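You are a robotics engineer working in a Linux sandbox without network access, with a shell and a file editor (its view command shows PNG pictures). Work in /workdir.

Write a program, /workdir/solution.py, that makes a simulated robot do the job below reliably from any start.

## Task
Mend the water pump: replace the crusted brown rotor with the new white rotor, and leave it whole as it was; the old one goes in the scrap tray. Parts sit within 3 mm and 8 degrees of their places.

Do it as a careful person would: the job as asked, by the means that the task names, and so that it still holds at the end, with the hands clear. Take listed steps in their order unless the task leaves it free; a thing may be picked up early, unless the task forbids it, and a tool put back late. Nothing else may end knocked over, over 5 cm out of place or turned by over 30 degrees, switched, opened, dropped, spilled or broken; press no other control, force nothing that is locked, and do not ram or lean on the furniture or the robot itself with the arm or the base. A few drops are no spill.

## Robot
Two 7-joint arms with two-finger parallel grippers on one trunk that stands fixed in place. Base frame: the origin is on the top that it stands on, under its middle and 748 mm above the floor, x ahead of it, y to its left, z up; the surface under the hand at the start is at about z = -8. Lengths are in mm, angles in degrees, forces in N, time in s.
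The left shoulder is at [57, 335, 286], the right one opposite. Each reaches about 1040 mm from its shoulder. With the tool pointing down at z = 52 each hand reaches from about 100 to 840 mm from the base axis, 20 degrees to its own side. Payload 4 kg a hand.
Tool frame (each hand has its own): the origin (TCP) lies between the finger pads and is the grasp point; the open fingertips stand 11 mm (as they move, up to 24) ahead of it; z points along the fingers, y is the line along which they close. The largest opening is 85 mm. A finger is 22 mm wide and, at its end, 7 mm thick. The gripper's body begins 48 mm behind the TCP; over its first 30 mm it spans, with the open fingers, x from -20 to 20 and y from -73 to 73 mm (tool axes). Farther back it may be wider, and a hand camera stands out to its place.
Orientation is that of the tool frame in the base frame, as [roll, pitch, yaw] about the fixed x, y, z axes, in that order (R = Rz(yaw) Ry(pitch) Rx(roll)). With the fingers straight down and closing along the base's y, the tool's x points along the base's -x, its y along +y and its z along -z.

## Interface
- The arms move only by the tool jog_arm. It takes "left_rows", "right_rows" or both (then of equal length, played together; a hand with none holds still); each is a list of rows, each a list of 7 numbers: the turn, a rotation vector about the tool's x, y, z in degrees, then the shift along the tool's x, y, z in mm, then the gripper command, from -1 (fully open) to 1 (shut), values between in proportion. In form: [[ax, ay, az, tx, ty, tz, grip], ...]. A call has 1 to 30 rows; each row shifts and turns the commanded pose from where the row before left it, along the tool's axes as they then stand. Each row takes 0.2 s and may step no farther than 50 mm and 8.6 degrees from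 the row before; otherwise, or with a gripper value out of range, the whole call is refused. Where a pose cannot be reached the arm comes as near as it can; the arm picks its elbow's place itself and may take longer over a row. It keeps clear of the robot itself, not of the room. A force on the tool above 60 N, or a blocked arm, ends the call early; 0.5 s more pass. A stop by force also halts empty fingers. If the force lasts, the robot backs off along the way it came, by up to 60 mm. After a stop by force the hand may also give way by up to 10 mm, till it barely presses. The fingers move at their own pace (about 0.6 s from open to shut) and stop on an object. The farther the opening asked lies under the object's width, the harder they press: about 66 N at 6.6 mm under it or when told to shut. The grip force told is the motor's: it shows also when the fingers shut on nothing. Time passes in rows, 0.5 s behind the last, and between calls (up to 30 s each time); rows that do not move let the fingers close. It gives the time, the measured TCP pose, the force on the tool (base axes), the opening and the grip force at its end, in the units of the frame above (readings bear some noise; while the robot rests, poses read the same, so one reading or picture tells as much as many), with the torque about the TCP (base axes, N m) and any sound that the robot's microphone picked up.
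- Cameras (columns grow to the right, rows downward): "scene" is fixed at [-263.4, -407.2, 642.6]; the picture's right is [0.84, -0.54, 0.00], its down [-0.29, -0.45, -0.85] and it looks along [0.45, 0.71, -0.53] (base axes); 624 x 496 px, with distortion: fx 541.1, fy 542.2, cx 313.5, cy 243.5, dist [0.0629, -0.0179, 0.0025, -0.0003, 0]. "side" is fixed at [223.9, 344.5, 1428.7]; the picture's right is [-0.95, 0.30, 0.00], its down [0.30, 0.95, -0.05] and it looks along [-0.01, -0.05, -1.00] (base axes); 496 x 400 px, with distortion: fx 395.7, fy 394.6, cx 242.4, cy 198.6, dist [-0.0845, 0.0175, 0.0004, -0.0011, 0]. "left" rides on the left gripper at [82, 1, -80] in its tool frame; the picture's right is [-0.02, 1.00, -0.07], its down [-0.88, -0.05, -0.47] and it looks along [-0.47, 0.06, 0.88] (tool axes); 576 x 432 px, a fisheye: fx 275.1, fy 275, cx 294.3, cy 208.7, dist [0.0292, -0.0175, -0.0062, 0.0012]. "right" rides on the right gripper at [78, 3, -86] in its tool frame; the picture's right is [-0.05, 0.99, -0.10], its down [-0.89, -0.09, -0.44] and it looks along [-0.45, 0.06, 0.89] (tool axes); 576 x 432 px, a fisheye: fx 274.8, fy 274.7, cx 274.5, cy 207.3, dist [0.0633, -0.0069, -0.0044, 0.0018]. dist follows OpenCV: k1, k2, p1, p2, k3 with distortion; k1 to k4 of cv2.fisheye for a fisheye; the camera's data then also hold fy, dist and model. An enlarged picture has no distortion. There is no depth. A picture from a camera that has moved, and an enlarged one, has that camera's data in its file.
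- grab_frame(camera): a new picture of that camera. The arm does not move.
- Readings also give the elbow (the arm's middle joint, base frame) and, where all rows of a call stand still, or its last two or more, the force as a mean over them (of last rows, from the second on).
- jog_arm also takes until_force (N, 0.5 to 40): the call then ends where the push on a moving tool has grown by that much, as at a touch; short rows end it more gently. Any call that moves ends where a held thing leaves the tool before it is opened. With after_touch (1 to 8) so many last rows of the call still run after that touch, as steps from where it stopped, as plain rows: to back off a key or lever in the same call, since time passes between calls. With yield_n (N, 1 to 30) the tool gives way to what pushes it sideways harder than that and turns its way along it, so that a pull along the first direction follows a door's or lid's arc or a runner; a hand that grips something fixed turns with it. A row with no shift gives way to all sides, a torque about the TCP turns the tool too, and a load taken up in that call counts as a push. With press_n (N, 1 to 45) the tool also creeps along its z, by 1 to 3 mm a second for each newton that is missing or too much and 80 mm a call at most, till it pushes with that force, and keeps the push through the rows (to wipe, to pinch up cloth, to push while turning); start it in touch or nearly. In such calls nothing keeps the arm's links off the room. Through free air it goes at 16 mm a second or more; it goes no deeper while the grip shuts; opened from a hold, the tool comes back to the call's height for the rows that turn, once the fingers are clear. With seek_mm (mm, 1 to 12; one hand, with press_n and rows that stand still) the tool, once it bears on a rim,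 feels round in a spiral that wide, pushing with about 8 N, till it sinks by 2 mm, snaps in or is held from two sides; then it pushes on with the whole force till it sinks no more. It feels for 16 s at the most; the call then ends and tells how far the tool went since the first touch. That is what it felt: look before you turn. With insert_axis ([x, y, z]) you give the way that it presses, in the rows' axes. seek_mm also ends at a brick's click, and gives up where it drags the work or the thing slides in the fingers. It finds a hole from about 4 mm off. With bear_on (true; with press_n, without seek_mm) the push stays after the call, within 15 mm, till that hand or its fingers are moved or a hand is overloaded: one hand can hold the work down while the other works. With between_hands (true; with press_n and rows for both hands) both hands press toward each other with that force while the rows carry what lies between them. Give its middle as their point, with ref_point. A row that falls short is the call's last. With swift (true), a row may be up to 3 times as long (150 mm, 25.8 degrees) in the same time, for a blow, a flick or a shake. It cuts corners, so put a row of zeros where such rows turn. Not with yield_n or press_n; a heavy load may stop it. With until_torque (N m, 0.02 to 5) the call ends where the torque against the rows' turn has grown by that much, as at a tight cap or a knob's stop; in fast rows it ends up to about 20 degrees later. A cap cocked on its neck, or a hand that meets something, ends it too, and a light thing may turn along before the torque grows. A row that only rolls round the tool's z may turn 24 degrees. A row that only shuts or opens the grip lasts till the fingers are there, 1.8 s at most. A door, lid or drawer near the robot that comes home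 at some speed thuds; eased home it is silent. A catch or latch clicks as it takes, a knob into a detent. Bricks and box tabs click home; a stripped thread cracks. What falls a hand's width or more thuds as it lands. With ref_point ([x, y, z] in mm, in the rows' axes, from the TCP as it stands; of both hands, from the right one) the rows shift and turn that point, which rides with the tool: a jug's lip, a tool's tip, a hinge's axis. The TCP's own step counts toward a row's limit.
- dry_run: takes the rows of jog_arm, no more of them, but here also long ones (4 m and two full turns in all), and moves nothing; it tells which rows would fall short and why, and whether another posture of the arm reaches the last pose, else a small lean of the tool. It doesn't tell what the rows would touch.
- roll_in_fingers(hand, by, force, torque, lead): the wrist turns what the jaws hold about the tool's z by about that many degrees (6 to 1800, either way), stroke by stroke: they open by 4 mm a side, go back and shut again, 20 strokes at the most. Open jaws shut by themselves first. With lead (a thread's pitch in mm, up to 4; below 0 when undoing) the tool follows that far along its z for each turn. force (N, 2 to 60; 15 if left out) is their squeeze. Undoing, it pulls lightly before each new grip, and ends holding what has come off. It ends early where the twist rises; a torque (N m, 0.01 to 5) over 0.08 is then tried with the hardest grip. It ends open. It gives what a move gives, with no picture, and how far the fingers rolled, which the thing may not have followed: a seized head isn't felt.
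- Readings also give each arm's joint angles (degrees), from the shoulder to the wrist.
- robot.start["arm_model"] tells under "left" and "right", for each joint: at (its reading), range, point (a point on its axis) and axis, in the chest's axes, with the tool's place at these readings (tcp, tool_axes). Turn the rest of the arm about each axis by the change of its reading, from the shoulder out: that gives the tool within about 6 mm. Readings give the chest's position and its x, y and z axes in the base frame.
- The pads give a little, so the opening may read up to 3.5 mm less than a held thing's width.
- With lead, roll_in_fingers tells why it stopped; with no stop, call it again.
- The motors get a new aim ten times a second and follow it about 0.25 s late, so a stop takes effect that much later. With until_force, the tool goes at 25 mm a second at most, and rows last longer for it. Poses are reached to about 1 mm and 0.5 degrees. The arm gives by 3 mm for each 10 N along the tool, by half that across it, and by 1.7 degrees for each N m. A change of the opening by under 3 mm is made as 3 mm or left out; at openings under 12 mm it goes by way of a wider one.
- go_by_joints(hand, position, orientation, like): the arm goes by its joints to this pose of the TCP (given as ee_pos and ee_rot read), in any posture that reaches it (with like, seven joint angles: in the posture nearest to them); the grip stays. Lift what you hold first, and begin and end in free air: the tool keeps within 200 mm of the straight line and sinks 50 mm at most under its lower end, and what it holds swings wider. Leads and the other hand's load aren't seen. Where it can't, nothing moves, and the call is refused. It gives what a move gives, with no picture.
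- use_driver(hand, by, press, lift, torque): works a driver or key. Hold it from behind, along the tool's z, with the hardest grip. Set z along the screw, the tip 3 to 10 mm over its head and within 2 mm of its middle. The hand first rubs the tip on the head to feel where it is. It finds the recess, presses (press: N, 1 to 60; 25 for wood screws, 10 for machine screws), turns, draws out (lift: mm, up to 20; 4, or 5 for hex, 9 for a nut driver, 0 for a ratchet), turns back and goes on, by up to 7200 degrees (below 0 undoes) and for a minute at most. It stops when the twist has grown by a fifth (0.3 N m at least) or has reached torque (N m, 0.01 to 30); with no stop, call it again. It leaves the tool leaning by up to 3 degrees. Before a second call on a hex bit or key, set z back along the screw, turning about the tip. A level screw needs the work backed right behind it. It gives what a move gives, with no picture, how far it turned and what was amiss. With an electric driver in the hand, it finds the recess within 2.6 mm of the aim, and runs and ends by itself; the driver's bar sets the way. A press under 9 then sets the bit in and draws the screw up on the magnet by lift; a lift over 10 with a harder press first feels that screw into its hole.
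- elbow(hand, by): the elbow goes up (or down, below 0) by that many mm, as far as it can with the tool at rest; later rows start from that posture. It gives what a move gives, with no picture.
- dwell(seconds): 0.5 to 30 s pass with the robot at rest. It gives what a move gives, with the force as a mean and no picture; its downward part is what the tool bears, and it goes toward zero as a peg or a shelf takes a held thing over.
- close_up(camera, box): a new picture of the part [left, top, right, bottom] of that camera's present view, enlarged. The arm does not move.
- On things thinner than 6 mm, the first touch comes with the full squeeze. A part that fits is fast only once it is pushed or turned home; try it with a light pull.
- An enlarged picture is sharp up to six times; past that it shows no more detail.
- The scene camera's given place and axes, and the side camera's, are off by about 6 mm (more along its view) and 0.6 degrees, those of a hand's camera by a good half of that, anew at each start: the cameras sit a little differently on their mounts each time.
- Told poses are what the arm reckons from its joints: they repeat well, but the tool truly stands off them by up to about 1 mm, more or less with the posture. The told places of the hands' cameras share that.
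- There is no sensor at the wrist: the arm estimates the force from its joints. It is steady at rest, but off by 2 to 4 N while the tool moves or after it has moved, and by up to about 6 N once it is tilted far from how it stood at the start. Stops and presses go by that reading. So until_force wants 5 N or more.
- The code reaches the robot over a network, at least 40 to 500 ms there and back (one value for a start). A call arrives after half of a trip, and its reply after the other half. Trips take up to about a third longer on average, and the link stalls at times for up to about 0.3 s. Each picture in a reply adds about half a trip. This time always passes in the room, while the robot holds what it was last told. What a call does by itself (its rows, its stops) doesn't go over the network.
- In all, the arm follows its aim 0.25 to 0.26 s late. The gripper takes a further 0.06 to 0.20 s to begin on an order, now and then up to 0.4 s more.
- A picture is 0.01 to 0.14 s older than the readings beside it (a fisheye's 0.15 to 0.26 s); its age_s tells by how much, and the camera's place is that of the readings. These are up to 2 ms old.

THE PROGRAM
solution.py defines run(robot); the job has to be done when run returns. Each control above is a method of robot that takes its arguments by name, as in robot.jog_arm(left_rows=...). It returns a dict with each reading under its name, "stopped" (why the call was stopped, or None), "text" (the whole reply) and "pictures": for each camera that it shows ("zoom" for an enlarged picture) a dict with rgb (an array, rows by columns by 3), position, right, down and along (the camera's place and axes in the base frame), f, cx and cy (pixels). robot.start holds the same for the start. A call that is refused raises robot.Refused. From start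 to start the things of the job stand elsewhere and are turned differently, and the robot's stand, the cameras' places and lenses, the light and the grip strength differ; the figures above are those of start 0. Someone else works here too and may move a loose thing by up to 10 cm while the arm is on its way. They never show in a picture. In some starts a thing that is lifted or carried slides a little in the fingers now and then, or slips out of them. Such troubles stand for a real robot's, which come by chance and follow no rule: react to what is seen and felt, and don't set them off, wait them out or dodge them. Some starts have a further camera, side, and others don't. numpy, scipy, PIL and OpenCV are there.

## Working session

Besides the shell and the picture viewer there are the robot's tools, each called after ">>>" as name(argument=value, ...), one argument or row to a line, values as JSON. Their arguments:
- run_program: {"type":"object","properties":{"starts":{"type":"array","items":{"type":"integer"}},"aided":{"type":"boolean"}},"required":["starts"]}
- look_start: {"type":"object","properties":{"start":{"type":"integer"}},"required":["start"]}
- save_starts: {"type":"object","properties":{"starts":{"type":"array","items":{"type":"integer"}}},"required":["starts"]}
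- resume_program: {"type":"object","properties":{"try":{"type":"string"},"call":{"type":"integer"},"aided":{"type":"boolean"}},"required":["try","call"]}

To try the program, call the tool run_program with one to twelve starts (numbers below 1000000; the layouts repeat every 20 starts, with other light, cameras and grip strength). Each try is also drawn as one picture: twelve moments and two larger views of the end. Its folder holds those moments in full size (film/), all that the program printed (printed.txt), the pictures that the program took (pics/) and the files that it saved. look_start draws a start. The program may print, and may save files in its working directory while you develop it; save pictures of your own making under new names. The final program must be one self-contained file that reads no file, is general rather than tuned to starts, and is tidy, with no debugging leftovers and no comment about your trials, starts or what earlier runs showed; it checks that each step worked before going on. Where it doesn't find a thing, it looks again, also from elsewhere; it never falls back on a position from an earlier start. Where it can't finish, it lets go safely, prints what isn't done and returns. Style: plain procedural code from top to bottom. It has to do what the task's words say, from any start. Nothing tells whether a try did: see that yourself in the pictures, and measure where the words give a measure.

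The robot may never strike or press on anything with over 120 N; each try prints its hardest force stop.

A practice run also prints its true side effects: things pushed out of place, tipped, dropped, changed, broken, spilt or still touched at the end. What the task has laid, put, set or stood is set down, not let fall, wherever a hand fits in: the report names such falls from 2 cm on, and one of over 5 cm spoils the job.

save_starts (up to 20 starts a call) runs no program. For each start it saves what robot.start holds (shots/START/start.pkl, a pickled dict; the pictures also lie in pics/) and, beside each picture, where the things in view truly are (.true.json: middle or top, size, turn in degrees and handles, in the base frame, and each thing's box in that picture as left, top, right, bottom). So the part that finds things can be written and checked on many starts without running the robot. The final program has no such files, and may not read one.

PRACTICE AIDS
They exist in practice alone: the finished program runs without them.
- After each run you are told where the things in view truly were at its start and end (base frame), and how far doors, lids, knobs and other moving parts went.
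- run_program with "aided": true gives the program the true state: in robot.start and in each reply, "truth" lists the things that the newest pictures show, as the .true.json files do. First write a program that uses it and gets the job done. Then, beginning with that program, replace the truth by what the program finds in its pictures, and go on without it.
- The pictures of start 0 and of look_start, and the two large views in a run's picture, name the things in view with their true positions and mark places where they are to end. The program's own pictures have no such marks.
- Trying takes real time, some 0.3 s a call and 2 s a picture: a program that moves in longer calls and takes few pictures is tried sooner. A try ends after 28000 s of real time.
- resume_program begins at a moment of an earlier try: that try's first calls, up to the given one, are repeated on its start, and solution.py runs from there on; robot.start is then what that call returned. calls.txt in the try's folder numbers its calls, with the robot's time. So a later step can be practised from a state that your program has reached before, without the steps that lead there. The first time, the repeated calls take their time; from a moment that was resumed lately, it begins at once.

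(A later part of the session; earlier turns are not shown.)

```bash
cd /workdir && cp solution.py final_a.py && sed -n 1,620p solution.py
```

```text
"""Mend the water pump: swap its crusted rotor for the new one and close it again.

Lengths are in mm and angles in degrees. A pose is a 4 x 4 matrix in the base frame;
a part's own frame has its origin in the middle of its foot and z along its axis.
"""
import itertools
import re
from contextlib import suppress
from types import SimpleNamespace

import cv2
import numpy as np
from scipy.optimize import least_squares
from scipy.spatial.transform import Rotation

# The parts of the pump.
#   tubes: (inner radius, outer radius, bottom, top)     rims: (radius, height) of sharp edges
#   vanes: (length, half thickness, bottom, top)         rests, leans: the tilts at which it can lie, or be propped
#   width: between the pads                              bite: from the fingertips to the middle of a grip
#   hold, waist, stem: the height of that middle in a grip straight from above, in any other, and by the thin end
#   seat: the foot's height over the table in the pump   guide: how far over its seat it first meets the pump
ROTOR = dict(tubes=[(0, 9.1, 0.6, 29.2), (0, 14, 29.2, 32), (0, 4, 32, 47)],
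             rims=[(9.1, 0.6), (14, 29.2), (14, 32), (4, 47), (3, 48)], vanes=(13.7, 0.9, 32, 43.8),
             rests=[81], leans=[157, 30, 43],
             height=48, radius=14, width=25, bite=4.5, hold=39, waist=32, stem=9, seat=50, guide=33)
RING = dict(tubes=[(10, 21, 0, 18)], rims=[(21, 0), (21, 18), (10, 0), (10, 18)], rests=[90],
            height=18, radius=21, width=42, bite=6.5, hold=10, waist=15.5, seat=99, guide=16)
COVER = dict(tubes=[(19.5, 22, 0, 19), (6, 22, 19, 21), (6, 9, 21, 36)],
             rims=[(22, 0), (19.5, 0), (22, 21), (9, 21), (9, 36), (6, 36)], rests=[90, 131, 180],
             height=36, radius=22, width=44, bite=7, hold=11, waist=17, seat=78, guide=21, snaps=True)
STRAINER = dict(tubes=[(23, 26, 0.5, 45), (0, 26, 45, 47)], rims=[(26, 0.5), (23, 0), (26, 47), (25, 48)],
                rests=[90, 180], height=48, radius=26, width=52, bite=13, hold=30, waist=30, seat=74, guide=44,
                snaps=True)
BOTH = dict(COVER, tubes=COVER["tubes"] + [(10, 21, 21, 39)], rims=COVER["rims"] + [(21, 21), (21, 39), (10, 39)],
            rests=[91, 180], height=39)
BOTH["halves"] = (dict(BOTH, sides=BOTH["tubes"][3:], rims=BOTH["rims"][6:]),
                  dict(BOTH, sides=COVER["tubes"], rims=COVER["rims"]))
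PARTS = {"strainer": STRAINER, "filter ring": RING, "cover": COVER, "cover with the ring": BOTH,
         "old rotor": ROTOR, "new rotor": ROTOR}

# The least and the most of red over green, of green over blue (log ratios) and of mottling that a part shows.
GREY, GREEN = [(-0.17, -0.3, 0), (0.45, 0.5, 0.02)], [(-3, -0.1, 0), (-0.15, 2, 1)]
CRUSTED, YELLOW = [(-0.1, -0.1, 0.016), (1, 0.8, 1)], [(-0.15, 0.15, 0.016), (0.6, 3, 1)]
LOOKS = {"strainer": GREEN, "filter ring": YELLOW, "cover": GREY, "cover with the ring": YELLOW,
         "old rotor": CRUSTED, "new rotor": GREY}

# Heights over the table: the pump's board, the tray's floor, and what is assumed for bulky unknown things.
BOARD, TRAY_FLOOR, TALLEST = 12, 4, 290

# Upright blocks: (x, y, yaw, half length, half width, rounding, height over the table).
PUMP_BLOCKS = [(0, 0, 0, 68, 48, 0, BOARD), (0, 0, 0, 36, 32, 0, 74), (46, 0, 0, 18, 9, 0, 66),
               (0, 0, 0, 0, 0, 23, 83)]
ROBOT_BLOCKS = [(0, 0, 0, 0, 0, 57, 80), (-8, 0, 0, 88, 30, 0, 118), (0, 0, 0, 0, 0, 22, 1200)]

HANDS = ("left", "right")
UPPER_ARM, FOREARM, HAND_LENGTH, CAMERA_OUT = 421, 314.4, 309.5, 80
LOW, CRUISE, HIGH = 30, 220, 365    # heights at which the hands travel
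FOLDED = 230                        # how far a folded arm's tool is from its shoulder
HOVER = 55                          # how far over a grip the hand takes its last look
SPARE = 18                          # how much wider than a part the fingers open
TRIES = 14                          # how often a step is tried
FOUND, SURE = 0.6, 0.8              # shares of an outline that lie on edges

# The map of the table top: rows run along x, columns along y.
CELL, MAP_CORNER = 2.0, np.array([-160.0, -840.0])
MAP = MAP_CORNER + CELL * np.dstack(np.mgrid[:460, :840])


class Mishap(Exception):
    """A step did not go as planned."""


class Missing(Mishap):
    """A thing can't be found anywhere."""


# ---------------------------------------------------------------- geometry

def first(items):
    return items[0]


def make_pose(place, turn=np.eye(3)):
    pose = np.eye(4)
    pose[:3, :3], pose[:3, 3] = turn, place
    return pose


def turned(x=0.0, y=0.0, z=0.0):
    return Rotation.from_rotvec([x, y, z], degrees=True).as_matrix()


def shifted(pose, x=0.0, y=0.0, z=0.0):
    return make_pose(pose[:3, 3] + [x, y, z], pose[:3, :3])


def apply(pose, points):
    return np.asarray(points, float) @ pose[:3, :3].T + pose[:3, 3]


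def wrap(angle):
    return (angle + 180) % 360 - 180


def bearing(vector):
    return np.degrees(np.arctan2(vector[1], vector[0]))


def tilt_of(pose):
    return np.degrees(np.arccos(np.clip(pose[2, 2], -1, 1)))


def apart(a, b):
    """Distance and angle between two poses."""
    return (np.linalg.norm(a[:3, 3] - b[:3, 3]),
            np.degrees(Rotation.from_matrix(a[:3, :3].T @ b[:3, :3]).magnitude()))


def camera_axes(picture):
    return np.array([picture["right"], picture["down"], picture["along"]], float).T


def project(picture, points):
    """Pixels of points in the base frame; what the lens can't see lands far outside."""
    q = (np.asarray(points, float) - picture["position"]) @ camera_axes(picture)
    off = np.hypot(q[..., 0], q[..., 1]) + 1e-9
    angle = np.arctan2(off, q[..., 2])
    k = picture.get("dist")
    if picture.get("model") == "fisheye":
        a2 = angle ** 2
        scale = angle * (1 + a2 * (k[0] + a2 * (k[1] + a2 * (k[2] + a2 * k[3])))) / off
        x, y, seen = q[..., 0] * scale, q[..., 1] * scale, angle < 1.0
    else:
        depth = np.maximum(q[..., 2], 1e-3)
        x, y, seen = q[..., 0] / depth, q[..., 1] / depth, angle < 1.4
        if k is not None:
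            r2 = np.minimum(x * x + y * y, 4)
            scale = 1 + r2 * (k[0] + r2 * (k[1] + r2 * k[4]))
            x, y = (x * scale + 2 * k[2] * x * y + k[3] * (r2 + 2 * x * x),
                    y * scale + 2 * k[3] * x * y + k[2] * (r2 + 2 * y * y))
            seen = angle < 0.9
    pixels = np.stack([picture["cx"] + picture["f"] * x, picture["cy"] + picture.get("fy", picture["f"]) * y], -1)
    return np.where(seen[..., None], pixels, -1e4)


def in_frame(picture, pixels, margin=0):
    rows, columns = picture["rgb"].shape[:2]
    return np.all((pixels >= margin) & (pixels <= np.array([columns, rows]) - 1 - margin), axis=-1)


def sample(image, pixels):
    """Values of an image at a two-dimensional array of pixels."""
    return cv2.remap(image, pixels.astype(np.float32), None, cv2.INTER_LINEAR, borderMode=cv2.BORDER_REPLICATE)


def fingertip(opening):
    """How far the fingertips stand ahead of the TCP."""
    return np.sqrt(57.15 ** 2 - (opening / 2 - 5.2) ** 2) - 32.6


def finger_corners(opening):
    return [[x, side * (opening / 2 + 7), fingertip(opening)] for x in (-11, 11) for side in (-1, 1)]


def pointing_down(place, yaw, lean=0.0):
    """A tool pose; its camera lies toward yaw, and a lean above 0 raises the camera."""
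    return make_pose(place, turned(z=yaw) @ turned(x=180) @ turned(y=lean))


def yaw_and_swing(pose):
    """A tool's orientation as a turn about the vertical and a swing away from pointing down."""
    turn = pose[:3, :3] @ turned(x=180)
    _, _, z, w = Rotation.from_matrix(turn).as_quat()
    yaw = wrap(2 * np.degrees(np.arctan2(z, w)))
    return yaw, Rotation.from_matrix(turned(z=-yaw) @ turn).as_rotvec(degrees=True)


def between(start, end, step=35.0, long_way=False):
    """Tool poses on the straight way from start to end, each one row from the last."""
    (yaw, swing), (end_yaw, end_swing) = yaw_and_swing(start), yaw_and_swing(end)
    turn = wrap(end_yaw - yaw)
    turn -= long_way * np.copysign(360, turn)
    way = end[:3, 3] - start[:3, 3]
    count = int(max(np.linalg.norm(way) / step, (abs(turn) + np.linalg.norm(end_swing - swing)) / 8)) + 1
    return [make_pose(start[:3, 3] + s * way,
                      turned(z=yaw + s * turn) @ turned(*(swing + s * (end_swing - swing))) @ turned(x=180))
            for s in np.arange(1, count + 1) / count]


# ---------------------------------------------------------------- fitting a part's outline to pictures

def with_edges(picture):
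    """Add the picture's colour gradient, in units of its own grain."""
    smooth = cv2.GaussianBlur(np.sqrt(picture["rgb"].astype(np.float32) + 10), (0, 0), 1.2)
    slope = np.dstack([cv2.Sobel(smooth, -1, 1, 0), cv2.Sobel(smooth, -1, 0, 1)])
    grain = np.percentile(np.linalg.norm(slope[::3, ::3], axis=2), 35)
    return dict(picture, slope=slope / max(grain, 0.12), maps={})


def edge_strength(picture, pixels, normals):
    """Gradient across an expected edge, less the gradient along it."""
    slope = sample(picture["slope"], pixels)
    nx, ny = normals[..., :1], normals[..., 1:]
    across = np.linalg.norm(slope[..., :3] * nx + slope[..., 3:] * ny, axis=-1)
    along = np.linalg.norm(slope[..., 3:] * nx - slope[..., :3] * ny, axis=-1)
    return np.maximum(across - 1.5 * along, 0)


def inside_part(part, points):
    r, z = np.hypot(points[..., 0], points[..., 1]), points[..., 2]
    solid = np.zeros(r.shape, bool)
    for inner, outer, low, high in part["tubes"]:
        solid |= (r >= inner * 1.01) & (r < outer - 0.1) & (z > low + 0.05) & (z < high - 0.05)
    if "vanes" in part:
        length, half, low, high = part["vanes"]
        side = r * np.sin((np.arctan2(points[..., 1], points[..., 0]) + np.pi / 6) % (np.pi / 3) - np.pi / 6)
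        solid |= (r < length - 0.1) & (np.abs(side) < half - 0.1) & (z > low) & (z < high - 0.1)
    return solid


def inside_fingers(opening, points):
    x, y, back = np.abs(points[..., 0]), np.abs(points[..., 1]) - opening / 2, fingertip(opening) - points[..., 2]
    return (((x < 12) & (y > -1) & (y < 16) & (back > -1))
            | ((x < 20) & (y > -1) & (y < 34) & (back > 36)) | ((x < 30) & (y < 34) & (points[..., 2] < -47)))


def outline(part, pose, picture, spacing=1.2):
    """Points on the part's edges that the picture should show (part frame), and their normals in it."""
    eye = apply(np.linalg.inv(pose), picture["position"])
    points, tangents, lines = [], [], []
    for radius, z in part["rims"]:
        a = np.linspace(0, 2 * np.pi, int(2 * np.pi * radius / spacing), endpoint=False)
        points.append(np.c_[radius * np.cos(a), radius * np.sin(a), np.full(len(a), z)])
        tangents.append(np.c_[-np.sin(a), np.cos(a), np.zeros(len(a))])
    for _, radius, low, high in part.get("sides", part["tubes"]):
        if np.hypot(*eye[:2]) > radius and high - low > 4:
            for side in (-1, 1):
                a = np.arctan2(eye[1], eye[0]) + side * np.arccos(radius / np.hypot(*eye[:2]))
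                lines.append([[radius * np.cos(a), radius * np.sin(a), z] for z in (low, high)])
    if "vanes" in part:
        length, half, low, high = part["vanes"]
        vane = [[[length, -half, high], [length, half, high]]]
        for y in (-half, half):
            vane += [[[4.5, y, high], [length, y, high]], [[length, y, low], [length, y, high]]]
        for angle in range(0, 360, 60):
            lines += list(np.array(vane) @ turned(z=angle).T)
    for start, end in np.array(lines, float).reshape(-1, 2, 3):
        length = np.linalg.norm(end - start)
        count = max(2, int(length / spacing))
        points.append(start + (np.arange(count)[:, None] + 0.5) / count * (end - start))
        tangents.append(np.tile((end - start) / length, (count, 1)))
    points, tangents = np.vstack(points), np.vstack(tangents)
    sight = (eye - points) / np.linalg.norm(eye - points, axis=1, keepdims=True)
    rays = points[:, None] + sight[:, None] * np.r_[0.4, 0.8, 1.3, 2:60:1.0][:, None]
    hidden = inside_part(part, rays)
    if "tool" in picture:
        hidden |= inside_fingers(picture["opening"], apply(np.linalg.inv(picture["tool"]) @ pose, rays))
    pixels = project(picture, apply(pose, points))
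    run = project(picture, apply(pose, points + 0.1 * tangents)) - pixels
    keep = ~hidden.any(1) & in_frame(picture, pixels, 4) & (np.abs((sight * tangents).sum(1)) < 0.95)
    normals = np.c_[-run[:, 1], run[:, 0]] / (np.linalg.norm(run, axis=1, keepdims=True) + 1e-9)
    return points[keep], normals[keep]


def middle_of(part, pose):
    return apply(pose, [0, 0, part["height"] / 2])


def pixels_per_mm(picture, place):
    return picture["f"] / max((place - picture["position"]) @ picture["along"], 1)


def nearest_edges(part, pose, picture, reach):
    """The outline's points, their normals, the best edge pixel within reach of each and how clear it is."""
    points, normals = outline(part, pose, picture)
    if len(points) == 0:
        return points, normals, normals, np.zeros(0)
    pixels = project(picture, apply(pose, points))
    span = max(2.0, reach * pixels_per_mm(picture, middle_of(part, pose)))
    steps = np.linspace(-span, span, 2 * int(2.5 * span) + 1)
    strength = edge_strength(picture, pixels[:, None] + steps[:, None] * normals[:, None], normals[:, None])
    peak = np.zeros(strength.shape, bool)
    peak[:, 1:-1] = (strength[:, 1:-1] > strength[:, :-2]) & (strength[:, 1:-1] >= strength[:, 2:])
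    best = np.argmax(peak * np.sqrt(strength) * np.exp(-(steps / span) ** 2), axis=1)
    found = (peak * strength)[np.arange(len(best)), best]
    return points, normals, pixels + steps[best, None] * normals, np.clip((found - 0.7) / 2, 0, 1)


def match(part, pose, picture):
    """Share of the part's outline that lies on edges of the picture."""
    clear = nearest_edges(part, pose, picture, 0.4)[3]
    return clear.sum() / max(len(clear), 80)


def nudged(part, pose, change):
    """The pose after a shift and a turn (base axes) about the part's middle."""
    middle = middle_of(part, pose)
    turn = turned(*change[3:])
    return make_pose(middle + change[:3] + turn @ (pose[:3, 3] - middle), turn @ pose[:3, :3])


def remounted(picture, change):
    """The picture with its camera shifted and turned along the camera's own axes."""
    axes = camera_axes(picture)
    right, down, along = (axes @ turned(*change[3:])).T
    return dict(picture, position=picture["position"] + axes @ change[:3], right=right, down=down, along=along)


def edge_maps(picture, blur):
    """The picture's edges in twelve directions, blurred by so many pixels."""
    if blur not in picture["maps"]:
        rows, columns = picture["rgb"].shape[:2]
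        grid = np.dstack(np.meshgrid(np.arange(columns), np.arange(rows)))
        normals = np.float32([turned(z=angle)[:2, 0] for angle in range(0, 180, 15)])
        maps = np.dstack([cv2.GaussianBlur(edge_strength(picture, grid, normal), (0, 0), blur) for normal in normals])
        picture["maps"][blur] = maps / (maps + 2)
    return picture["maps"][blur]


def rough_fit(part, poses, picture, span, axes):
    """Slide each pose over a grid along two axes; gives the poses at their best places, the best first."""
    step = np.clip(span / 15, 0.6, 1.4)
    line = step * np.arange(-round(span / step), round(span / step) + 1)
    shifts = np.array(list(itertools.product(line, line))) @ axes
    maps = edge_maps(picture, max(1, round(0.45 * step * pixels_per_mm(picture, poses[0][:3, 3]))))
    results = []
    for pose in poses:
        points, normals = outline(part, pose, picture, 2.0)
        pixels = project(picture, apply(pose, points)[None] + shifts[:, None])
        seen = in_frame(picture, pixels)
        at = np.rint(pixels * seen[..., None]).astype(int)
        way = np.rint(np.arctan2(normals[:, 1], normals[:, 0]) / np.pi * 12).astype(int) % 12
        score = (maps[at[..., 1], at[..., 0], way] * seen).sum(1) / max(len(points), 50)
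        results.append((score.max(), shifted(pose, *shifts[np.argmax(score)])))
    return [pose for _, pose in sorted(results, key=first, reverse=True)]


def fine_fit(part, pose, picture, freedom):
    """Least-squares fit of the outline; the rows of freedom are the pose's likely changes. Gives (match, pose)."""
    scale, free, x = pixels_per_mm(picture, pose[:3, 3]), np.eye(len(freedom)), np.zeros(len(freedom))
    for reach in (2.0, 1.5, 1.2, 0.9, 0.7, 0.5, 0.5):
        points, normals, found, clear = nearest_edges(part, nudged(part, pose, x @ freedom), picture, reach)
        miss, *tried = (((project(picture, apply(nudged(part, pose, at @ freedom), points)) - found) * normals).sum(1)
                        / scale for at in (x, *(x + 0.01 * free)))
        slopes = (np.array(tried) - miss) / 0.01
        change = np.zeros(len(free))
        for _ in range(5):
            weighted = slopes * clear / (1 + ((miss + change @ slopes) / (0.3 * reach)) ** 2) ** 2 / 0.3 ** 2
            change = -np.linalg.solve(weighted @ slopes.T + free, weighted @ miss + x)
        x = x + change
    pose = nudged(part, pose, x @ freedom)
    return match(part, pose, picture), pose


def best_fit(part, poses, picture, span, play, axes=np.eye(3)[:2]):
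    """The best (match, pose) near any of the poses; play is how far height and tilt may be off."""
    fits = [(0, poses[0])]
    for pose in rough_fit(part, poses, picture, span, axes)[:6 + len(poses) // 24] if picture else ():
        freedom = np.vstack([np.diag([5, 5, *play, play[1], 6 * np.hypot(*pose[:2, 2])]),
                             [0, 0, 0, *(6 * pose[:3, 2] * ("vanes" in part))]])
        if "halves" in part:
            ring, cover = part["halves"]
            ring_score, pose = fine_fit(ring, pose, picture, freedom)
            across = pose[:3, :2].T
            score, pose = fine_fit(cover, rough_fit(cover, [pose], picture, 1.2, across)[0], picture,
                                   np.c_[across, 0 * across])
            fits.append(((score + ring_score) / 2, pose))
        else:
            fits.append(fine_fit(part, pose, picture, freedom))
    return max(fits, key=first)


# ---------------------------------------------------------------- moving an arm

def call(job, control, **arguments):
    try:
        reply = getattr(job.robot, control)(**arguments)
    except job.robot.Refused as why:
        raise Mishap(f"{control} was refused: {why}") from why
    job.readings.update({name: value for name, value in reply.items() if name.startswith(HANDS)})
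    for line in reply["text"].splitlines():
        job.heard += re.findall("snap|pop", line) if line.startswith("heard") else []
    return reply


def tool_pose(job, hand):
    turn = Rotation.from_euler("xyz", job.readings[hand + "_ee_rot"], degrees=True).as_matrix()
    return make_pose(job.readings[hand + "_ee_pos"], turn)


def offset(job, hand, pose):
    return tool_pose(job, hand)[:3, 3] - pose[:3, 3]


def gap(job, hand):
    return job.readings[hand + "_finger_gap"]


def wrist_roll(job, hand):
    return job.roll_sign[hand] * job.readings[hand + "_joint angles"][6]


def rows_through(job, hand, poses):
    rows = []
    for before, after in zip([job.aim[hand]] + poses, poses):
        step = np.linalg.inv(before) @ after
        rows.append([*Rotation.from_matrix(step[:3, :3]).as_rotvec(degrees=True), *step[:3, 3],
                     np.clip(1 - 2 * job.opening[hand] / 85, -1, 1)])
    return {hand + "_rows": np.array(rows).tolist()}


def jog(job, hand, poses, **options):
    """Move through the poses; tells whether a touch that was asked for ended the move."""
    for done in range(0, len(poses), 30):
        start, stretch = job.aim[hand], poses[done:done + 30]
        reply = call(job, "jog_arm", **rows_through(job, hand, stretch), **options)
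        why = reply["stopped"] or ("a pose was out of reach" if "out of reach" in reply["text"] else "")
        job.aim[hand] = tool_pose(job, hand) if why or "press_n" in options else stretch[-1]
        if "left the tool" in why:
            return lose(job, hand) if hand in job.held else move(job, hand, poses[-1], 8)
        if "as was asked" in why or (why and "seek_mm" in options):
            return True
        if "blocked" in why or "passed its limit" in why:
            back_off(job, hand, [start] + stretch)
        if why:
            raise Mishap(why)
    return False


def back_off(job, hand, way):
    """Go back a little along a way on which the arm has met something, and remember the place if it is high."""
    here = job.aim[hand]
    if here[2, 3] > CRUISE - 20:
        job.bumps[hand].append(here[:3, 3])
    reached = np.argmin([sum(apart(here, pose)) for pose in way])
    call(job, "jog_arm", **rows_through(job, hand, between(here, way[max(0, reached - 2)])))
    job.aim[hand] = tool_pose(job, hand)


def lose(job, hand):
    name, load = job.held.pop(hand)
    job.last_seen[name], job.facing[name] = tool_pose(job, hand)[:2, 3], bearing(tool_pose(job, hand) @ load[:, 0])
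    raise Mishap(f"the {name} left the fingers")


def move(job, hand, target, step=25.0, **options):
    return jog(job, hand, between(job.aim[hand], target, step), **options)


def settle(job, hand, target, within=0.7):
    """Correct the tool, in free air, till it reads the target."""
    for _ in range(4):
        distance, angle = apart(tool_pose(job, hand), target)
        if distance < within and angle < 0.8:
            break
        job.aim[hand] = tool_pose(job, hand)
        jog(job, hand, between(job.aim[hand], target) + [target])


def set_opening(job, hand, opening):
    if opening != job.opening[hand]:
        job.opening[hand] = opening
        jog(job, hand, [job.aim[hand]])


def feel_down(job, hand, target, force=6):
    return move(job, hand, target, 2.0, until_force=force)


# ---------------------------------------------------------------- finding a way

def arm_joints(job, hand, poses):
    """The elbow's and the wrist's places, from the shoulder, for tool poses with the elbow up."""
    wrist = poses[:, :3, 3] - HAND_LENGTH * poses[:, :3, 2] - job.shoulder[hand]
    span, out = np.linalg.norm(wrist, axis=1), np.linalg.norm(wrist[:, :2], axis=1)
    rise = np.arctan2(wrist[:, 2], out) + np.arccos(
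        np.clip((UPPER_ARM ** 2 + span ** 2 - FOREARM ** 2) / (2 * UPPER_ARM * span), -1, 1))
    return UPPER_ARM * np.c_[wrist[:, :2] * (np.cos(rise) / out)[:, None], np.sin(rise)], wrist


def elbow_at(job, hand, pose):
    return job.shoulder[hand] + arm_joints(job, hand, pose[None])[0][0]


def arm_posture(job, hand, poses):
    """Shoulder-to-wrist span, wrist bend and wrist roll for tool poses."""
    poses = np.array(poses)
    elbow, wrist = arm_joints(job, hand, poses)
    forearm = np.einsum("ni,nij->jn", wrist - elbow, poses[:, :3, :3])
    return np.linalg.norm(wrist, axis=1), np.degrees(np.arctan2(np.hypot(*forearm[:2]), forearm[2])), bearing(forearm)


def in_reach(job, hand, poses, spare=0):
    span, bend, roll = arm_posture(job, hand, poses)
    return bool(np.all((span > 250 + spare) & (span < 726 - spare) & (bend < 113) & (abs(roll) < 162 - spare))
                and np.all(abs(np.diff(roll)) < 150))


def hand_balls(opening):
    """Balls (x, y, z, radius) that cover the hand, in the tool frame."""
    tip, half = fingertip(opening), opening / 2
    quarter = [(6, half + 4, tip - 5, 5), (4, half + 7, tip - 16, 9), (4, half + 9, tip - 30, 10),
               (4, half + 17, tip - 46, 16), (4, half / 2 + 38, -42, 16), (4, 57, -62, 17), (4, 57, -82, 15),
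               (0, 25, -68, 22)]
    rest = [(0, 0, -105, 42), (0, 0, -150, 44), (0, 0, -200, 46), (0, 0, -255, 50), (0, 0, -310, 60),
            (84, 0, -92, 27), (55, 0, -110, 20), (55, 25, -160, 28), (55, -25, -160, 28), (-42, 0, -100, 28)]
    return np.array([(a * x, b * y, z, r) for x, y, z, r in quarter for a in (-1, 1) for b in (-1, 1)] + rest)


def carried_balls(job, hand):
    """Balls that cover the hand and what it holds."""
    balls = hand_balls(gap(job, hand))
    if hand not in job.held:
        return balls
    name, load = job.held[hand]
    part = PARTS[name]
    a, r = np.arange(8) * np.pi / 4, part["radius"] - 5
    points = np.vstack([np.c_[r * np.cos(a), r * np.sin(a), np.full(8, z)] for z in (5, part["height"] - 5)])
    return np.vstack([balls, np.c_[apply(load, points), np.full(16, 7)]])


def blocks(job, skip=()):
    """Everything that is known to stand on the table, as upright blocks."""
    found = list(ROBOT_BLOCKS)
    for x, y, _ in job.shoulder.values():
        found += [(x, y, 0, 54, 54, 0, 14), (x, y, 0, 0, 0, 52, 350)]
    if job.pump is not None and "pump" not in skip:
        yaw = bearing(job.pump[:, 0])
        found += [(*apply(job.pump, [x, y, 0])[:2], yaw, *size) for x, y, _, *size in PUMP_BLOCKS]
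        found += [(*job.pump[:2, 3], 0, 0, 0, PARTS[name]["radius"], PARTS[name]["seat"] + PARTS[name]["height"])
                  for name in job.fitted if name not in skip]
    if job.tray is not None and "tray" not in skip:
        x, y, yaw, length, width = job.tray
        for a, b in ((1, 0), (-1, 0), (0, 1), (0, -1)):
            middle = turned(z=yaw)[:2, :2] @ [a * (length - 3), b * (width - 3)] + [x, y]
            found.append((*middle, yaw, 3 if a else length, 3 if b else width, 0, 30))
        found.append((*job.tray, 0, 4))
    for name, pose in job.loose.items():
        if name not in skip:
            part = PARTS[name]
            middle, across = middle_of(part, pose), np.hypot(*pose[:2, 2])
            top = middle[2] - job.table + abs(pose[2, 2]) * part["height"] / 2 + across * part["radius"]
            rounding = part["radius"] * abs(pose[2, 2])
            found.append((*middle[:2], bearing(pose[:, 2]), across * part["height"] / 2, part["radius"] - rounding,
                          rounding, top))
    return found


def beside(block, points):
    """Level distance of points from a block, below 0 inside it."""
    x, y, yaw, length, width, rounding, _ = block
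    over = np.abs((points[..., :2] - [x, y]) @ turned(z=yaw)[:2, :2]) - [length, width]
    return np.linalg.norm(np.maximum(over, 0), axis=-1) + np.minimum(over.max(-1), 0) - rounding


def on_map(layer, points):
    cells = np.clip(np.rint((points[..., :2] - MAP_CORNER) / CELL).astype(int), 0, np.array(layer.shape) - 1)
    return layer[cells[..., 0], cells[..., 1]]


def ball_places(poses, balls):
    poses = np.array(poses)
    return np.einsum("nij,bj->nbi", poses[:, :3, :3], balls[:, :3]) + poses[:, None, :3, 3]


def clearance(job, poses, balls, skip=()):
    """The least room between the balls, carried by the tool through the poses, and the things on the table."""
    places = ball_places(poses, balls)
    height = places[..., 2] - job.table
    room = (height - on_map(job.relief, places)) / 1.7
    for block in blocks(job, skip):
        out, up = beside(block, places), height - block[6]
        room = np.minimum(room, np.hypot(np.maximum(out, 0), np.maximum(up, 0)) + np.minimum(np.maximum(out, up), 0))
    return (room - balls[:, 3]).min()


def over_table(job, pose, balls):
    return (apply(pose, balls[:, :3])[:, 2] - balls[:, 3]).min() - job.table


def within_joints(job, hand, poses):
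    """Whether the arm, by its model, can go on from where it is through the poses."""
    span, bend, roll = arm_posture(job, hand, [job.aim[hand]] + poses)
    roll = np.unwrap(roll, period=360) + 360 * round((wrist_roll(job, hand) - roll[0]) / 360)
    return (abs(roll).max() < max(168, abs(roll[0]) + 2) and bend.max() < max(115, bend[0] + 1)
            and min(246, span[0] - 1) < span.min() and span.max() < max(730, span[0] + 1))


def rehearse(job, hand, poses):
    """What the robot's own dry run says of a way."""
    picks = sorted(set(np.linspace(0, len(poses) - 1, 30).round().astype(int)))
    try:
        return call(job, "dry_run", **rows_through(job, hand, [poses[i] for i in picks]))["text"]
    except Mishap:
        return "would fall short"


def nears_bump(job, way):
    """Whether a way leads back to where an arm was once blocked."""
    distances = [np.linalg.norm(np.array(way)[:, :3, 3] - bump, axis=1) for hand in HANDS for bump in job.bumps[hand]]
    return any(distance.min() < min(70, distance[0] - 5) for distance in distances)


def ways(job, hand, target):
    """Clear ways to the target: up, across and down, or else straight."""
    start, base, balls = job.aim[hand], job.shoulder[hand][:2], carried_balls(job, hand)
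    lowest = max(pose[2, 3] + max(0, LOW - over_table(job, pose, balls)) for pose in (start, target))
    sides = [pose[:2, 3] - base for pose in (start, target)]
    outward = sum(side / np.linalg.norm(side) for side in sides)
    middle = (start[:2, 3] + target[:2, 3]) / 2
    vias = [middle, base + 300 * outward / np.linalg.norm(outward), middle + [90, 0], np.array([280, 0.15 * base[1]])]
    wanted = min(15, clearance(job, [start, target], balls) - 1)

    def clear(way):
        return (clearance(job, way, balls) >= wanted and not nears_bump(job, [start] + way)
                and min(pose[0, 3] for pose in way) > MAP_CORNER[0] + 30)

    def arch(via, long_way, height):
        up, down = (shifted(pose, z=height - pose[2, 3]) for pose in (start, target))
        across = between(up, down, long_way=long_way)
```

>>> run_program(
  starts=[320,321,322,323,324,325,326,327,328,329,330,331],
)

```text
start 320: the program ran to its end; ended at 690 s after 300 calls; force stops 0; side effects: none; picture: runs/040_start320/film.png
truly, at the start (base frame, mm): new white rotor middle [86.0, 566.0, 16.0], turned 37.0 degrees; filter ring middle [244.0, 227.0, 100.0], turned -83.0 degrees; chamber cover middle [244.0, 227.0, 88.0], turned -83.0 degrees; strainer middle [244.0, 227.0, 90.0], turned -83.0 degrees; pump scrap top [319.0, -64.0, -4.0], turned -98.0 degrees; scrap tray middle [319.0, -64.0, 5.0], turned -98.0 degrees; pump leaflet middle [556.0, 346.0, 130.0], turned -78.0 degrees; rotor rest middle [243.0, 513.0, 0.0], turned -77.0 degrees
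truly, at the end (base frame, mm): new white rotor middle [245.0, 228.0, 66.0], turned -81.0 degrees; filter ring middle [245.0, 227.0, 100.0], turned -83.0 degrees; chamber cover middle [244.0, 227.0, 88.0], turned -83.0 degrees; strainer middle [244.0, 227.0, 90.0], turned -82.0 degrees; crusted brown rotor middle [322.0, -63.0, 20.0], turned -140.0 degrees; pump scrap top [319.0, -64.0, -4.0], turned -98.0 degrees; rotor rest middle [243.0, 513.0, 0.0], turned -77.0 degrees; scrap tray middle [319.0, -64.0, 5.0], turned -98.0 degrees
The pump is mended and the old rotor is in the scrap tray.

start 321: the program ran to its end; ended at 332 s after 216 calls; force stops 0; side effects: none; picture: runs/040_start321/film.png
truly, at the start (base frame, mm): new white rotor middle [165.0, 297.0, 21.0], turned -136.0 degrees; filter ring middle [274.0, 106.0, 105.0], turned -101.0 degrees; chamber cover middle [274.0, 106.0, 93.0], turned -101.0 degrees; strainer middle [274.0, 106.0, 95.0], turned -101.0 degrees; pump scrap top [122.0, -123.0, 1.0], turned -71.0 degrees; pump leaflet middle [545.0, 52.0, 126.0], turned -99.0 degrees; rotor rest middle [347.0, 389.0, 5.0], turned -103.0 degrees
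truly, at the end (base frame, mm): new white rotor middle [274.0, 106.0, 71.0], turned -40.0 degrees; filter ring middle [274.0, 106.0, 105.0], turned -101.0 degrees; chamber cover middle [274.0, 106.0, 93.0], turned -101.0 degrees; strainer middle [274.0, 106.0, 95.0], turned -101.0 degrees; crusted brown rotor middle [121.0, -129.0, 25.0], turned -100.0 degrees; pump scrap top [122.0, -123.0, 1.0], turned -71.0 degrees; scrap tray middle [122.0, -123.0, 11.0], turned -71.0 degrees; rotor rest middle [347.0, 389.0, 5.0], turned -103.0 degrees
The pump is mended and the old rotor is in the scrap tray.

start 322: the program ran to its end; ended at 347 s after 210 calls; force stops 0; side effects: none; picture: runs/040_start322/film.png
truly, at the start (base frame, mm): new white rotor middle [188.0, 296.0, 22.0], turned 156.0 degrees; filter ring middle [209.0, 118.0, 106.0], turned -89.0 degrees; chamber cover middle [209.0, 118.0, 94.0], turned -89.0 degrees; strainer middle [209.0, 118.0, 96.0], turned -89.0 degrees; pump scrap top [206.0, -155.0, 2.0], turned -78.0 degrees; pump leaflet middle [496.0, 53.0, 131.0], turned -82.0 degrees; rotor rest middle [224.0, 459.0, 6.0], turned -89.0 degrees; scrap tray middle [206.0, -155.0, 13.0], turned -78.0 degrees
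truly, at the end (base frame, mm): new white rotor middle [209.0, 119.0, 72.0], turned -147.0 degrees; filter ring middle [209.0, 118.0, 106.0], turned -90.0 degrees; chamber cover middle [209.0, 118.0, 94.0], turned -90.0 degrees; strainer middle [209.0, 118.0, 96.0], turned -93.0 degrees; crusted brown rotor middle [205.0, -156.0, 26.0], turned -140.0 degrees; pump scrap top [206.0, -155.0, 2.0], turned -78.0 degrees; rotor rest middle [224.0, 459.0, 6.0], turned -89.0 degrees; scrap tray middle [206.0, -155.0, 13.0], turned -78.0 degrees; pump leaflet middle [496.0, 53.0, 131.0], turned -82.0 degrees
The pump is mended and the old rotor is in the scrap tray.

start 323: the program ran to its end; ended at 424 s after 254 calls; force stops 0; side effects: none; picture: runs/040_start323/film.png
truly, at the start (base frame, mm): new white rotor middle [247.0, 204.0, 17.0], turned 140.0 degrees; filter ring middle [211.0, 98.0, 101.0], turned -97.0 degrees; strainer middle [211.0, 98.0, 91.0], turned -97.0 degrees; pump scrap top [220.0, -134.0, -3.0], turned -78.0 degrees; pump leaflet middle [494.0, 125.0, 137.0], turned -90.0 degrees; scrap tray middle [220.0, -134.0, 6.0], turned -78.0 degrees; rotor rest middle [197.0, 427.0, 1.0], turned -126.0 degrees
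truly, at the end (base frame, mm): new white rotor middle [211.0, 98.0, 67.0], turned 144.0 degrees; filter ring middle [211.0, 97.0, 101.0], turned -96.0 degrees; chamber cover middle [211.0, 98.0, 89.0], turned -96.0 degrees; strainer middle [211.0, 98.0, 91.0], turned -96.0 degrees; crusted brown rotor middle [221.0, -132.0, 21.0], turned -180.0 degrees; pump scrap top [220.0, -134.0, -3.0], turned -78.0 degrees; rotor rest middle [197.0, 427.0, 1.0], turned -126.0 degrees; scrap tray middle [220.0, -134.0, 6.0], turned -78.0 degrees; pump leaflet middle [494.0, 125.0, 137.0], turned -90.0 degrees
The pump is mended and the old rotor is in the scrap tray.

start 324: the program ran to its end; ended at 325 s after 198 calls; force stops 0; side effects: none; picture: runs/040_start324/film.png
truly, at the start (base frame, mm): new white rotor middle [260.0, 73.0, 15.0], turned -145.0 degrees; filter ring middle [254.0, -65.0, 99.0], turned -75.0 degrees; chamber cover middle [254.0, -65.0, 87.0], turned -75.0 degrees; strainer middle [254.0, -65.0, 89.0], turned -75.0 degrees; pump scrap top [204.0, -301.0, -6.0], turned -105.0 degrees; pump leaflet middle [550.0, -61.0, 128.0], turned -60.0 degrees
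truly, at the end (base frame, mm): new white rotor middle [254.0, -66.0, 65.0], turned 168.0 degrees; filter ring middle [254.0, -65.0, 99.0], turned -75.0 degrees; chamber cover middle [254.0, -65.0, 87.0], turned -75.0 degrees; strainer middle [254.0, -65.0, 89.0], turned -75.0 degrees; crusted brown rotor middle [207.0, -303.0, 18.0], turned -80.0 degrees; pump scrap top [204.0, -301.0, -6.0], turned -105.0 degrees; scrap tray middle [204.0, -301.0, 4.0], turned -105.0 degrees; pump leaflet middle [550.0, -61.0, 128.0], turned -60.0 degrees
The pump is mended and the old rotor is in the scrap tray.

start 325: the program ran to its end; ended at 319 s after 214 calls; force stops 0; side effects: none; picture: runs/040_start325/film.png
truly, at the start (base frame, mm): new white rotor middle [153.0, 148.0, 21.0], turned -27.0 degrees; filter ring middle [220.0, 191.0, 105.0], turned -79.0 degrees; strainer middle [220.0, 191.0, 95.0], turned -79.0 degrees; pump scrap top [173.0, -35.0, 1.0], turned -48.0 degrees; pump leaflet middle [476.0, 222.0, 139.0], turned -69.0 degrees; scrap tray middle [173.0, -35.0, 11.0], turned -48.0 degrees
truly, at the end (base frame, mm): new white rotor middle [220.0, 192.0, 71.0], turned 42.0 degrees; filter ring middle [220.0, 191.0, 105.0], turned -78.0 degrees; chamber cover middle [220.0, 191.0, 93.0], turned -78.0 degrees; strainer middle [220.0, 191.0, 95.0], turned -79.0 degrees; crusted brown rotor middle [172.0, -34.0, 25.0], turned -120.0 degrees; pump scrap top [173.0, -35.0, 1.0], turned -48.0 degrees; scrap tray middle [173.0, -35.0, 11.0], turned -48.0 degrees; rotor rest middle [102.0, 484.0, 5.0], turned -132.0 degrees; pump leaflet middle [476.0, 222.0, 139.0], turned -69.0 degrees
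The pump is mended and the old rotor is in the scrap tray.

start 326: the program ran to its end; ended at 312 s after 214 calls; force stops 0; side effects: none; picture: runs/040_start326/film.png
truly, at the start (base frame, mm): new white rotor middle [242.0, 257.0, 16.0], turned -143.0 degrees; filter ring middle [223.0, 120.0, 100.0], turned -88.0 degrees; chamber cover middle [223.0, 120.0, 88.0], turned -88.0 degrees; strainer middle [223.0, 120.0, 90.0], turned -88.0 degrees; pump scrap top [206.0, -206.0, -4.0], turned -108.0 degrees; pump leaflet middle [544.0, 158.0, 131.0], turned -90.0 degrees
truly, at the end (base frame, mm): 
The pump is mended and the old rotor is in the scrap tray.

start 327: the program ran to its end; ended at 401 s after 219 calls; force stops 0; side effects: none; picture: runs/040_start327/film.png
truly, at the start (base frame, mm): new white rotor middle [190.0, 245.0, 19.0], turned -93.0 degrees; filter ring middle [199.0, 104.0, 103.0], turned -90.0 degrees; chamber cover middle [199.0, 104.0, 91.0], turned -90.0 degrees; strainer middle [199.0, 104.0, 93.0], turned -90.0 degrees; pump scrap top [231.0, -178.0, -1.0], turned -73.0 degrees; pump leaflet middle [514.0, 63.0, 125.0], turned -80.0 degrees; scrap tray middle [231.0, -178.0, 10.0], turned -73.0 degrees; rotor rest middle [180.0, 352.0, 3.0], turned -105.0 degrees
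truly, at the end (base frame, mm): new white rotor middle [200.0, 105.0, 69.0], turned -87.0 degrees; filter ring middle [200.0, 104.0, 103.0], turned -90.0 degrees; chamber cover middle [199.0, 104.0, 91.0], turned -90.0 degrees; strainer middle [199.0, 104.0, 93.0], turned -90.0 degrees; crusted brown rotor middle [230.0, -181.0, 23.0], turned -140.0 degrees; pump scrap top [231.0, -178.0, -1.0], turned -73.0 degrees; scrap tray middle [231.0, -178.0, 10.0], turned -73.0 degrees; rotor rest middle [180.0, 352.0, 3.0], turned -105.0 degrees; pump leaflet middle [514.0, 63.0, 125.0], turned -80.0 degrees
The pump is mended and the old rotor is in the scrap tray.

start 328: the program ran to its end; ended at 368 s after 228 calls; force stops 0; side effects: none; picture: runs/040_start328/film.png
truly, at the start (base frame, mm): new white rotor middle [148.0, 251.0, 22.0], turned 31.0 degrees; filter ring middle [212.0, 263.0, 106.0], turned -82.0 degrees; chamber cover middle [212.0, 263.0, 94.0], turned -82.0 degrees; strainer middle [212.0, 263.0, 96.0], turned -82.0 degrees; pump scrap top [136.0, -65.0, 1.0], turned -122.0 degrees; pump leaflet middle [448.0, 355.0, 140.0], turned -74.0 degrees; scrap tray middle [136.0, -65.0, 11.0], turned -122.0 degrees
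truly, at the end (base frame, mm): new white rotor middle [212.0, 262.0, 72.0], turned 158.0 degrees; filter ring middle [212.0, 263.0, 106.0], turned -82.0 degrees; chamber cover middle [212.0, 263.0, 94.0], turned -82.0 degrees; strainer middle [212.0, 263.0, 96.0], turned -82.0 degrees; crusted brown rotor middle [135.0, -64.0, 25.0], turned -80.0 degrees; pump scrap top [136.0, -65.0, 1.0], turned -122.0 degrees; rotor rest middle [112.0, 583.0, 6.0], turned -42.0 degrees; scrap tray middle [136.0, -65.0, 11.0], turned -122.0 degrees; pump leaflet middle [448.0, 355.0, 140.0], turned -74.0 degrees
The pump is mended and the old rotor is in the scrap tray.

start 329: the program ran to its end; ended at 342 s after 239 calls; force stops 0; side effects: none; picture: runs/040_start329/film.png
truly, at the start (base frame, mm): new white rotor middle [261.0, 63.0, 16.0], turned 61.0 degrees; filter ring middle [167.0, -94.0, 101.0], turned -77.0 degrees; chamber cover middle [167.0, -94.0, 89.0], turned -77.0 degrees; strainer middle [167.0, -94.0, 91.0], turned -77.0 degrees; pump scrap top [243.0, -393.0, -4.0], turned -135.0 degrees; pump leaflet middle [482.0, -113.0, 133.0], turned -70.0 degrees; scrap tray middle [243.0, -393.0, 6.0], turned -135.0 degrees
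truly, at the end (base frame, mm): 
The pump is mended and the old rotor is in the scrap tray.

start 330: the program ran to its end; ended at 459 s after 274 calls; force stops 0; side effects: none; picture: runs/040_start330/film.png
truly, at the start (base frame, mm): new white rotor middle [151.0, 269.0, 20.0], turned 102.0 degrees; filter ring middle [201.0, 130.0, 105.0], turned -78.0 degrees; strainer middle [201.0, 130.0, 95.0], turned -78.0 degrees; pump scrap top [193.0, -214.0, 1.0], turned -50.0 degrees; pump leaflet middle [475.0, 229.0, 138.0], turned -80.0 degrees; rotor rest middle [164.0, 473.0, 4.0], turned -98.0 degrees
truly, at the end (base frame, mm): new white rotor middle [200.0, 130.0, 70.0], turned 162.0 degrees; filter ring middle [201.0, 130.0, 105.0], turned -77.0 degrees; chamber cover middle [201.0, 130.0, 93.0], turned -77.0 degrees; strainer middle [201.0, 130.0, 95.0], turned -79.0 degrees; crusted brown rotor middle [190.0, -215.0, 25.0], turned -140.0 degrees; pump scrap top [193.0, -214.0, 1.0], turned -50.0 degrees; rotor rest middle [164.0, 473.0, 4.0], turned -98.0 degrees; scrap tray middle [193.0, -214.0, 11.0], turned -50.0 degrees
The pump is mended and the old rotor is in the scrap tray.

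start 331: the program ran to its end; ended at 476 s after 274 calls; force stops 0; side effects: none; picture: runs/040_start331/film.png
truly, at the start (base frame, mm): new white rotor middle [235.0, -76.0, 22.0], turned 156.0 degrees; filter ring middle [250.0, -278.0, 106.0], turned -81.0 degrees; chamber cover middle [250.0, -278.0, 94.0], turned -81.0 degrees; strainer middle [250.0, -278.0, 96.0], turned -81.0 degrees; pump scrap top [279.0, -564.0, 2.0], turned -108.0 degrees; pump leaflet middle [465.0, -182.0, 140.0], turned -65.0 degrees; scrap tray middle [279.0, -564.0, 12.0], turned -108.0 degrees
truly, at the end (base frame, mm): new white rotor middle [251.0, -278.0, 72.0], turned -138.0 degrees; filter ring middle [249.0, -278.0, 106.0], turned -76.0 degrees; chamber cover middle [250.0, -278.0, 94.0], turned -83.0 degrees; strainer middle [250.0, -278.0, 96.0], turned -81.0 degrees; crusted brown rotor middle [280.0, -563.0, 26.0], turned -40.0 degrees; pump scrap top [279.0, -564.0, 2.0], turned -108.0 degrees; rotor rest middle [226.0, 55.0, 6.0], turned -137.0 degrees; scrap tray middle [279.0, -564.0, 12.0], turned -108.0 degrees; pump leaflet middle [465.0, -182.0, 140.0], turned -65.0 degrees
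The pump is mended and the old rotor is in the scrap tray.
```

```bash
cd /workdir && cat dev/ends.py; python dev/ends.py runs/040_start326 runs/040_start329; for s in $(seq 320 331); do echo "== $s"; cat runs/040_start$s/printed.txt; done
```

```text
import sys,cv2,numpy as np
ims=[cv2.imread(f'/workdir/runs/{r}/film.png')[600:,60:1230] for r in sys.argv[1:]]
for im,r in zip(ims,sys.argv[1:]): cv2.putText(im,r[-3:],(520,30),0,1,(0,255,255),2)
cv2.imwrite('/workdir/pics/m.png',cv2.resize(np.vstack(ims),None,fx=.8,fy=.8,interpolation=cv2.INTER_AREA))
== 320
The pump is mended and the old rotor is in the scrap tray.
== 321
The pump is mended and the old rotor is in the scrap tray.
== 322
The pump is mended and the old rotor is in the scrap tray.
== 323
The pump is mended and the old rotor is in the scrap tray.
== 324
The pump is mended and the old rotor is in the scrap tray.
== 325
The pump is mended and the old rotor is in the scrap tray.
== 326
The pump is mended and the old rotor is in the scrap tray.
== 327
The pump is mended and the old rotor is in the scrap tray.
== 328
The pump is mended and the old rotor is in the scrap tray.
== 329
The pump is mended and the old rotor is in the scrap tray.
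== 330
The pump is mended and the old rotor is in the scrap tray.
== 331
The pump is mended and the old rotor is in the scrap tray.[ WARN:0@0.010] global loadsave.cpp:275 findDecoder imread_('/workdir/runs/runs/040_start326/film.png'): can't open/read file: check file path/integrity
Traceback (most recent call last):
  File "/workdir/dev/ends.py", line 2, in <module>
    ims=[cv2.imread(f'/workdir/runs/{r}/film.png')[600:,60:1230] for r in sys.argv[1:]]
         ~~~~~~~~~~~~~~~~~~~~~~~~~~~~~~~~~~~~~~~~~^^^^^^^^^^^^^^
TypeError: 'NoneType' object is not subscriptable
```

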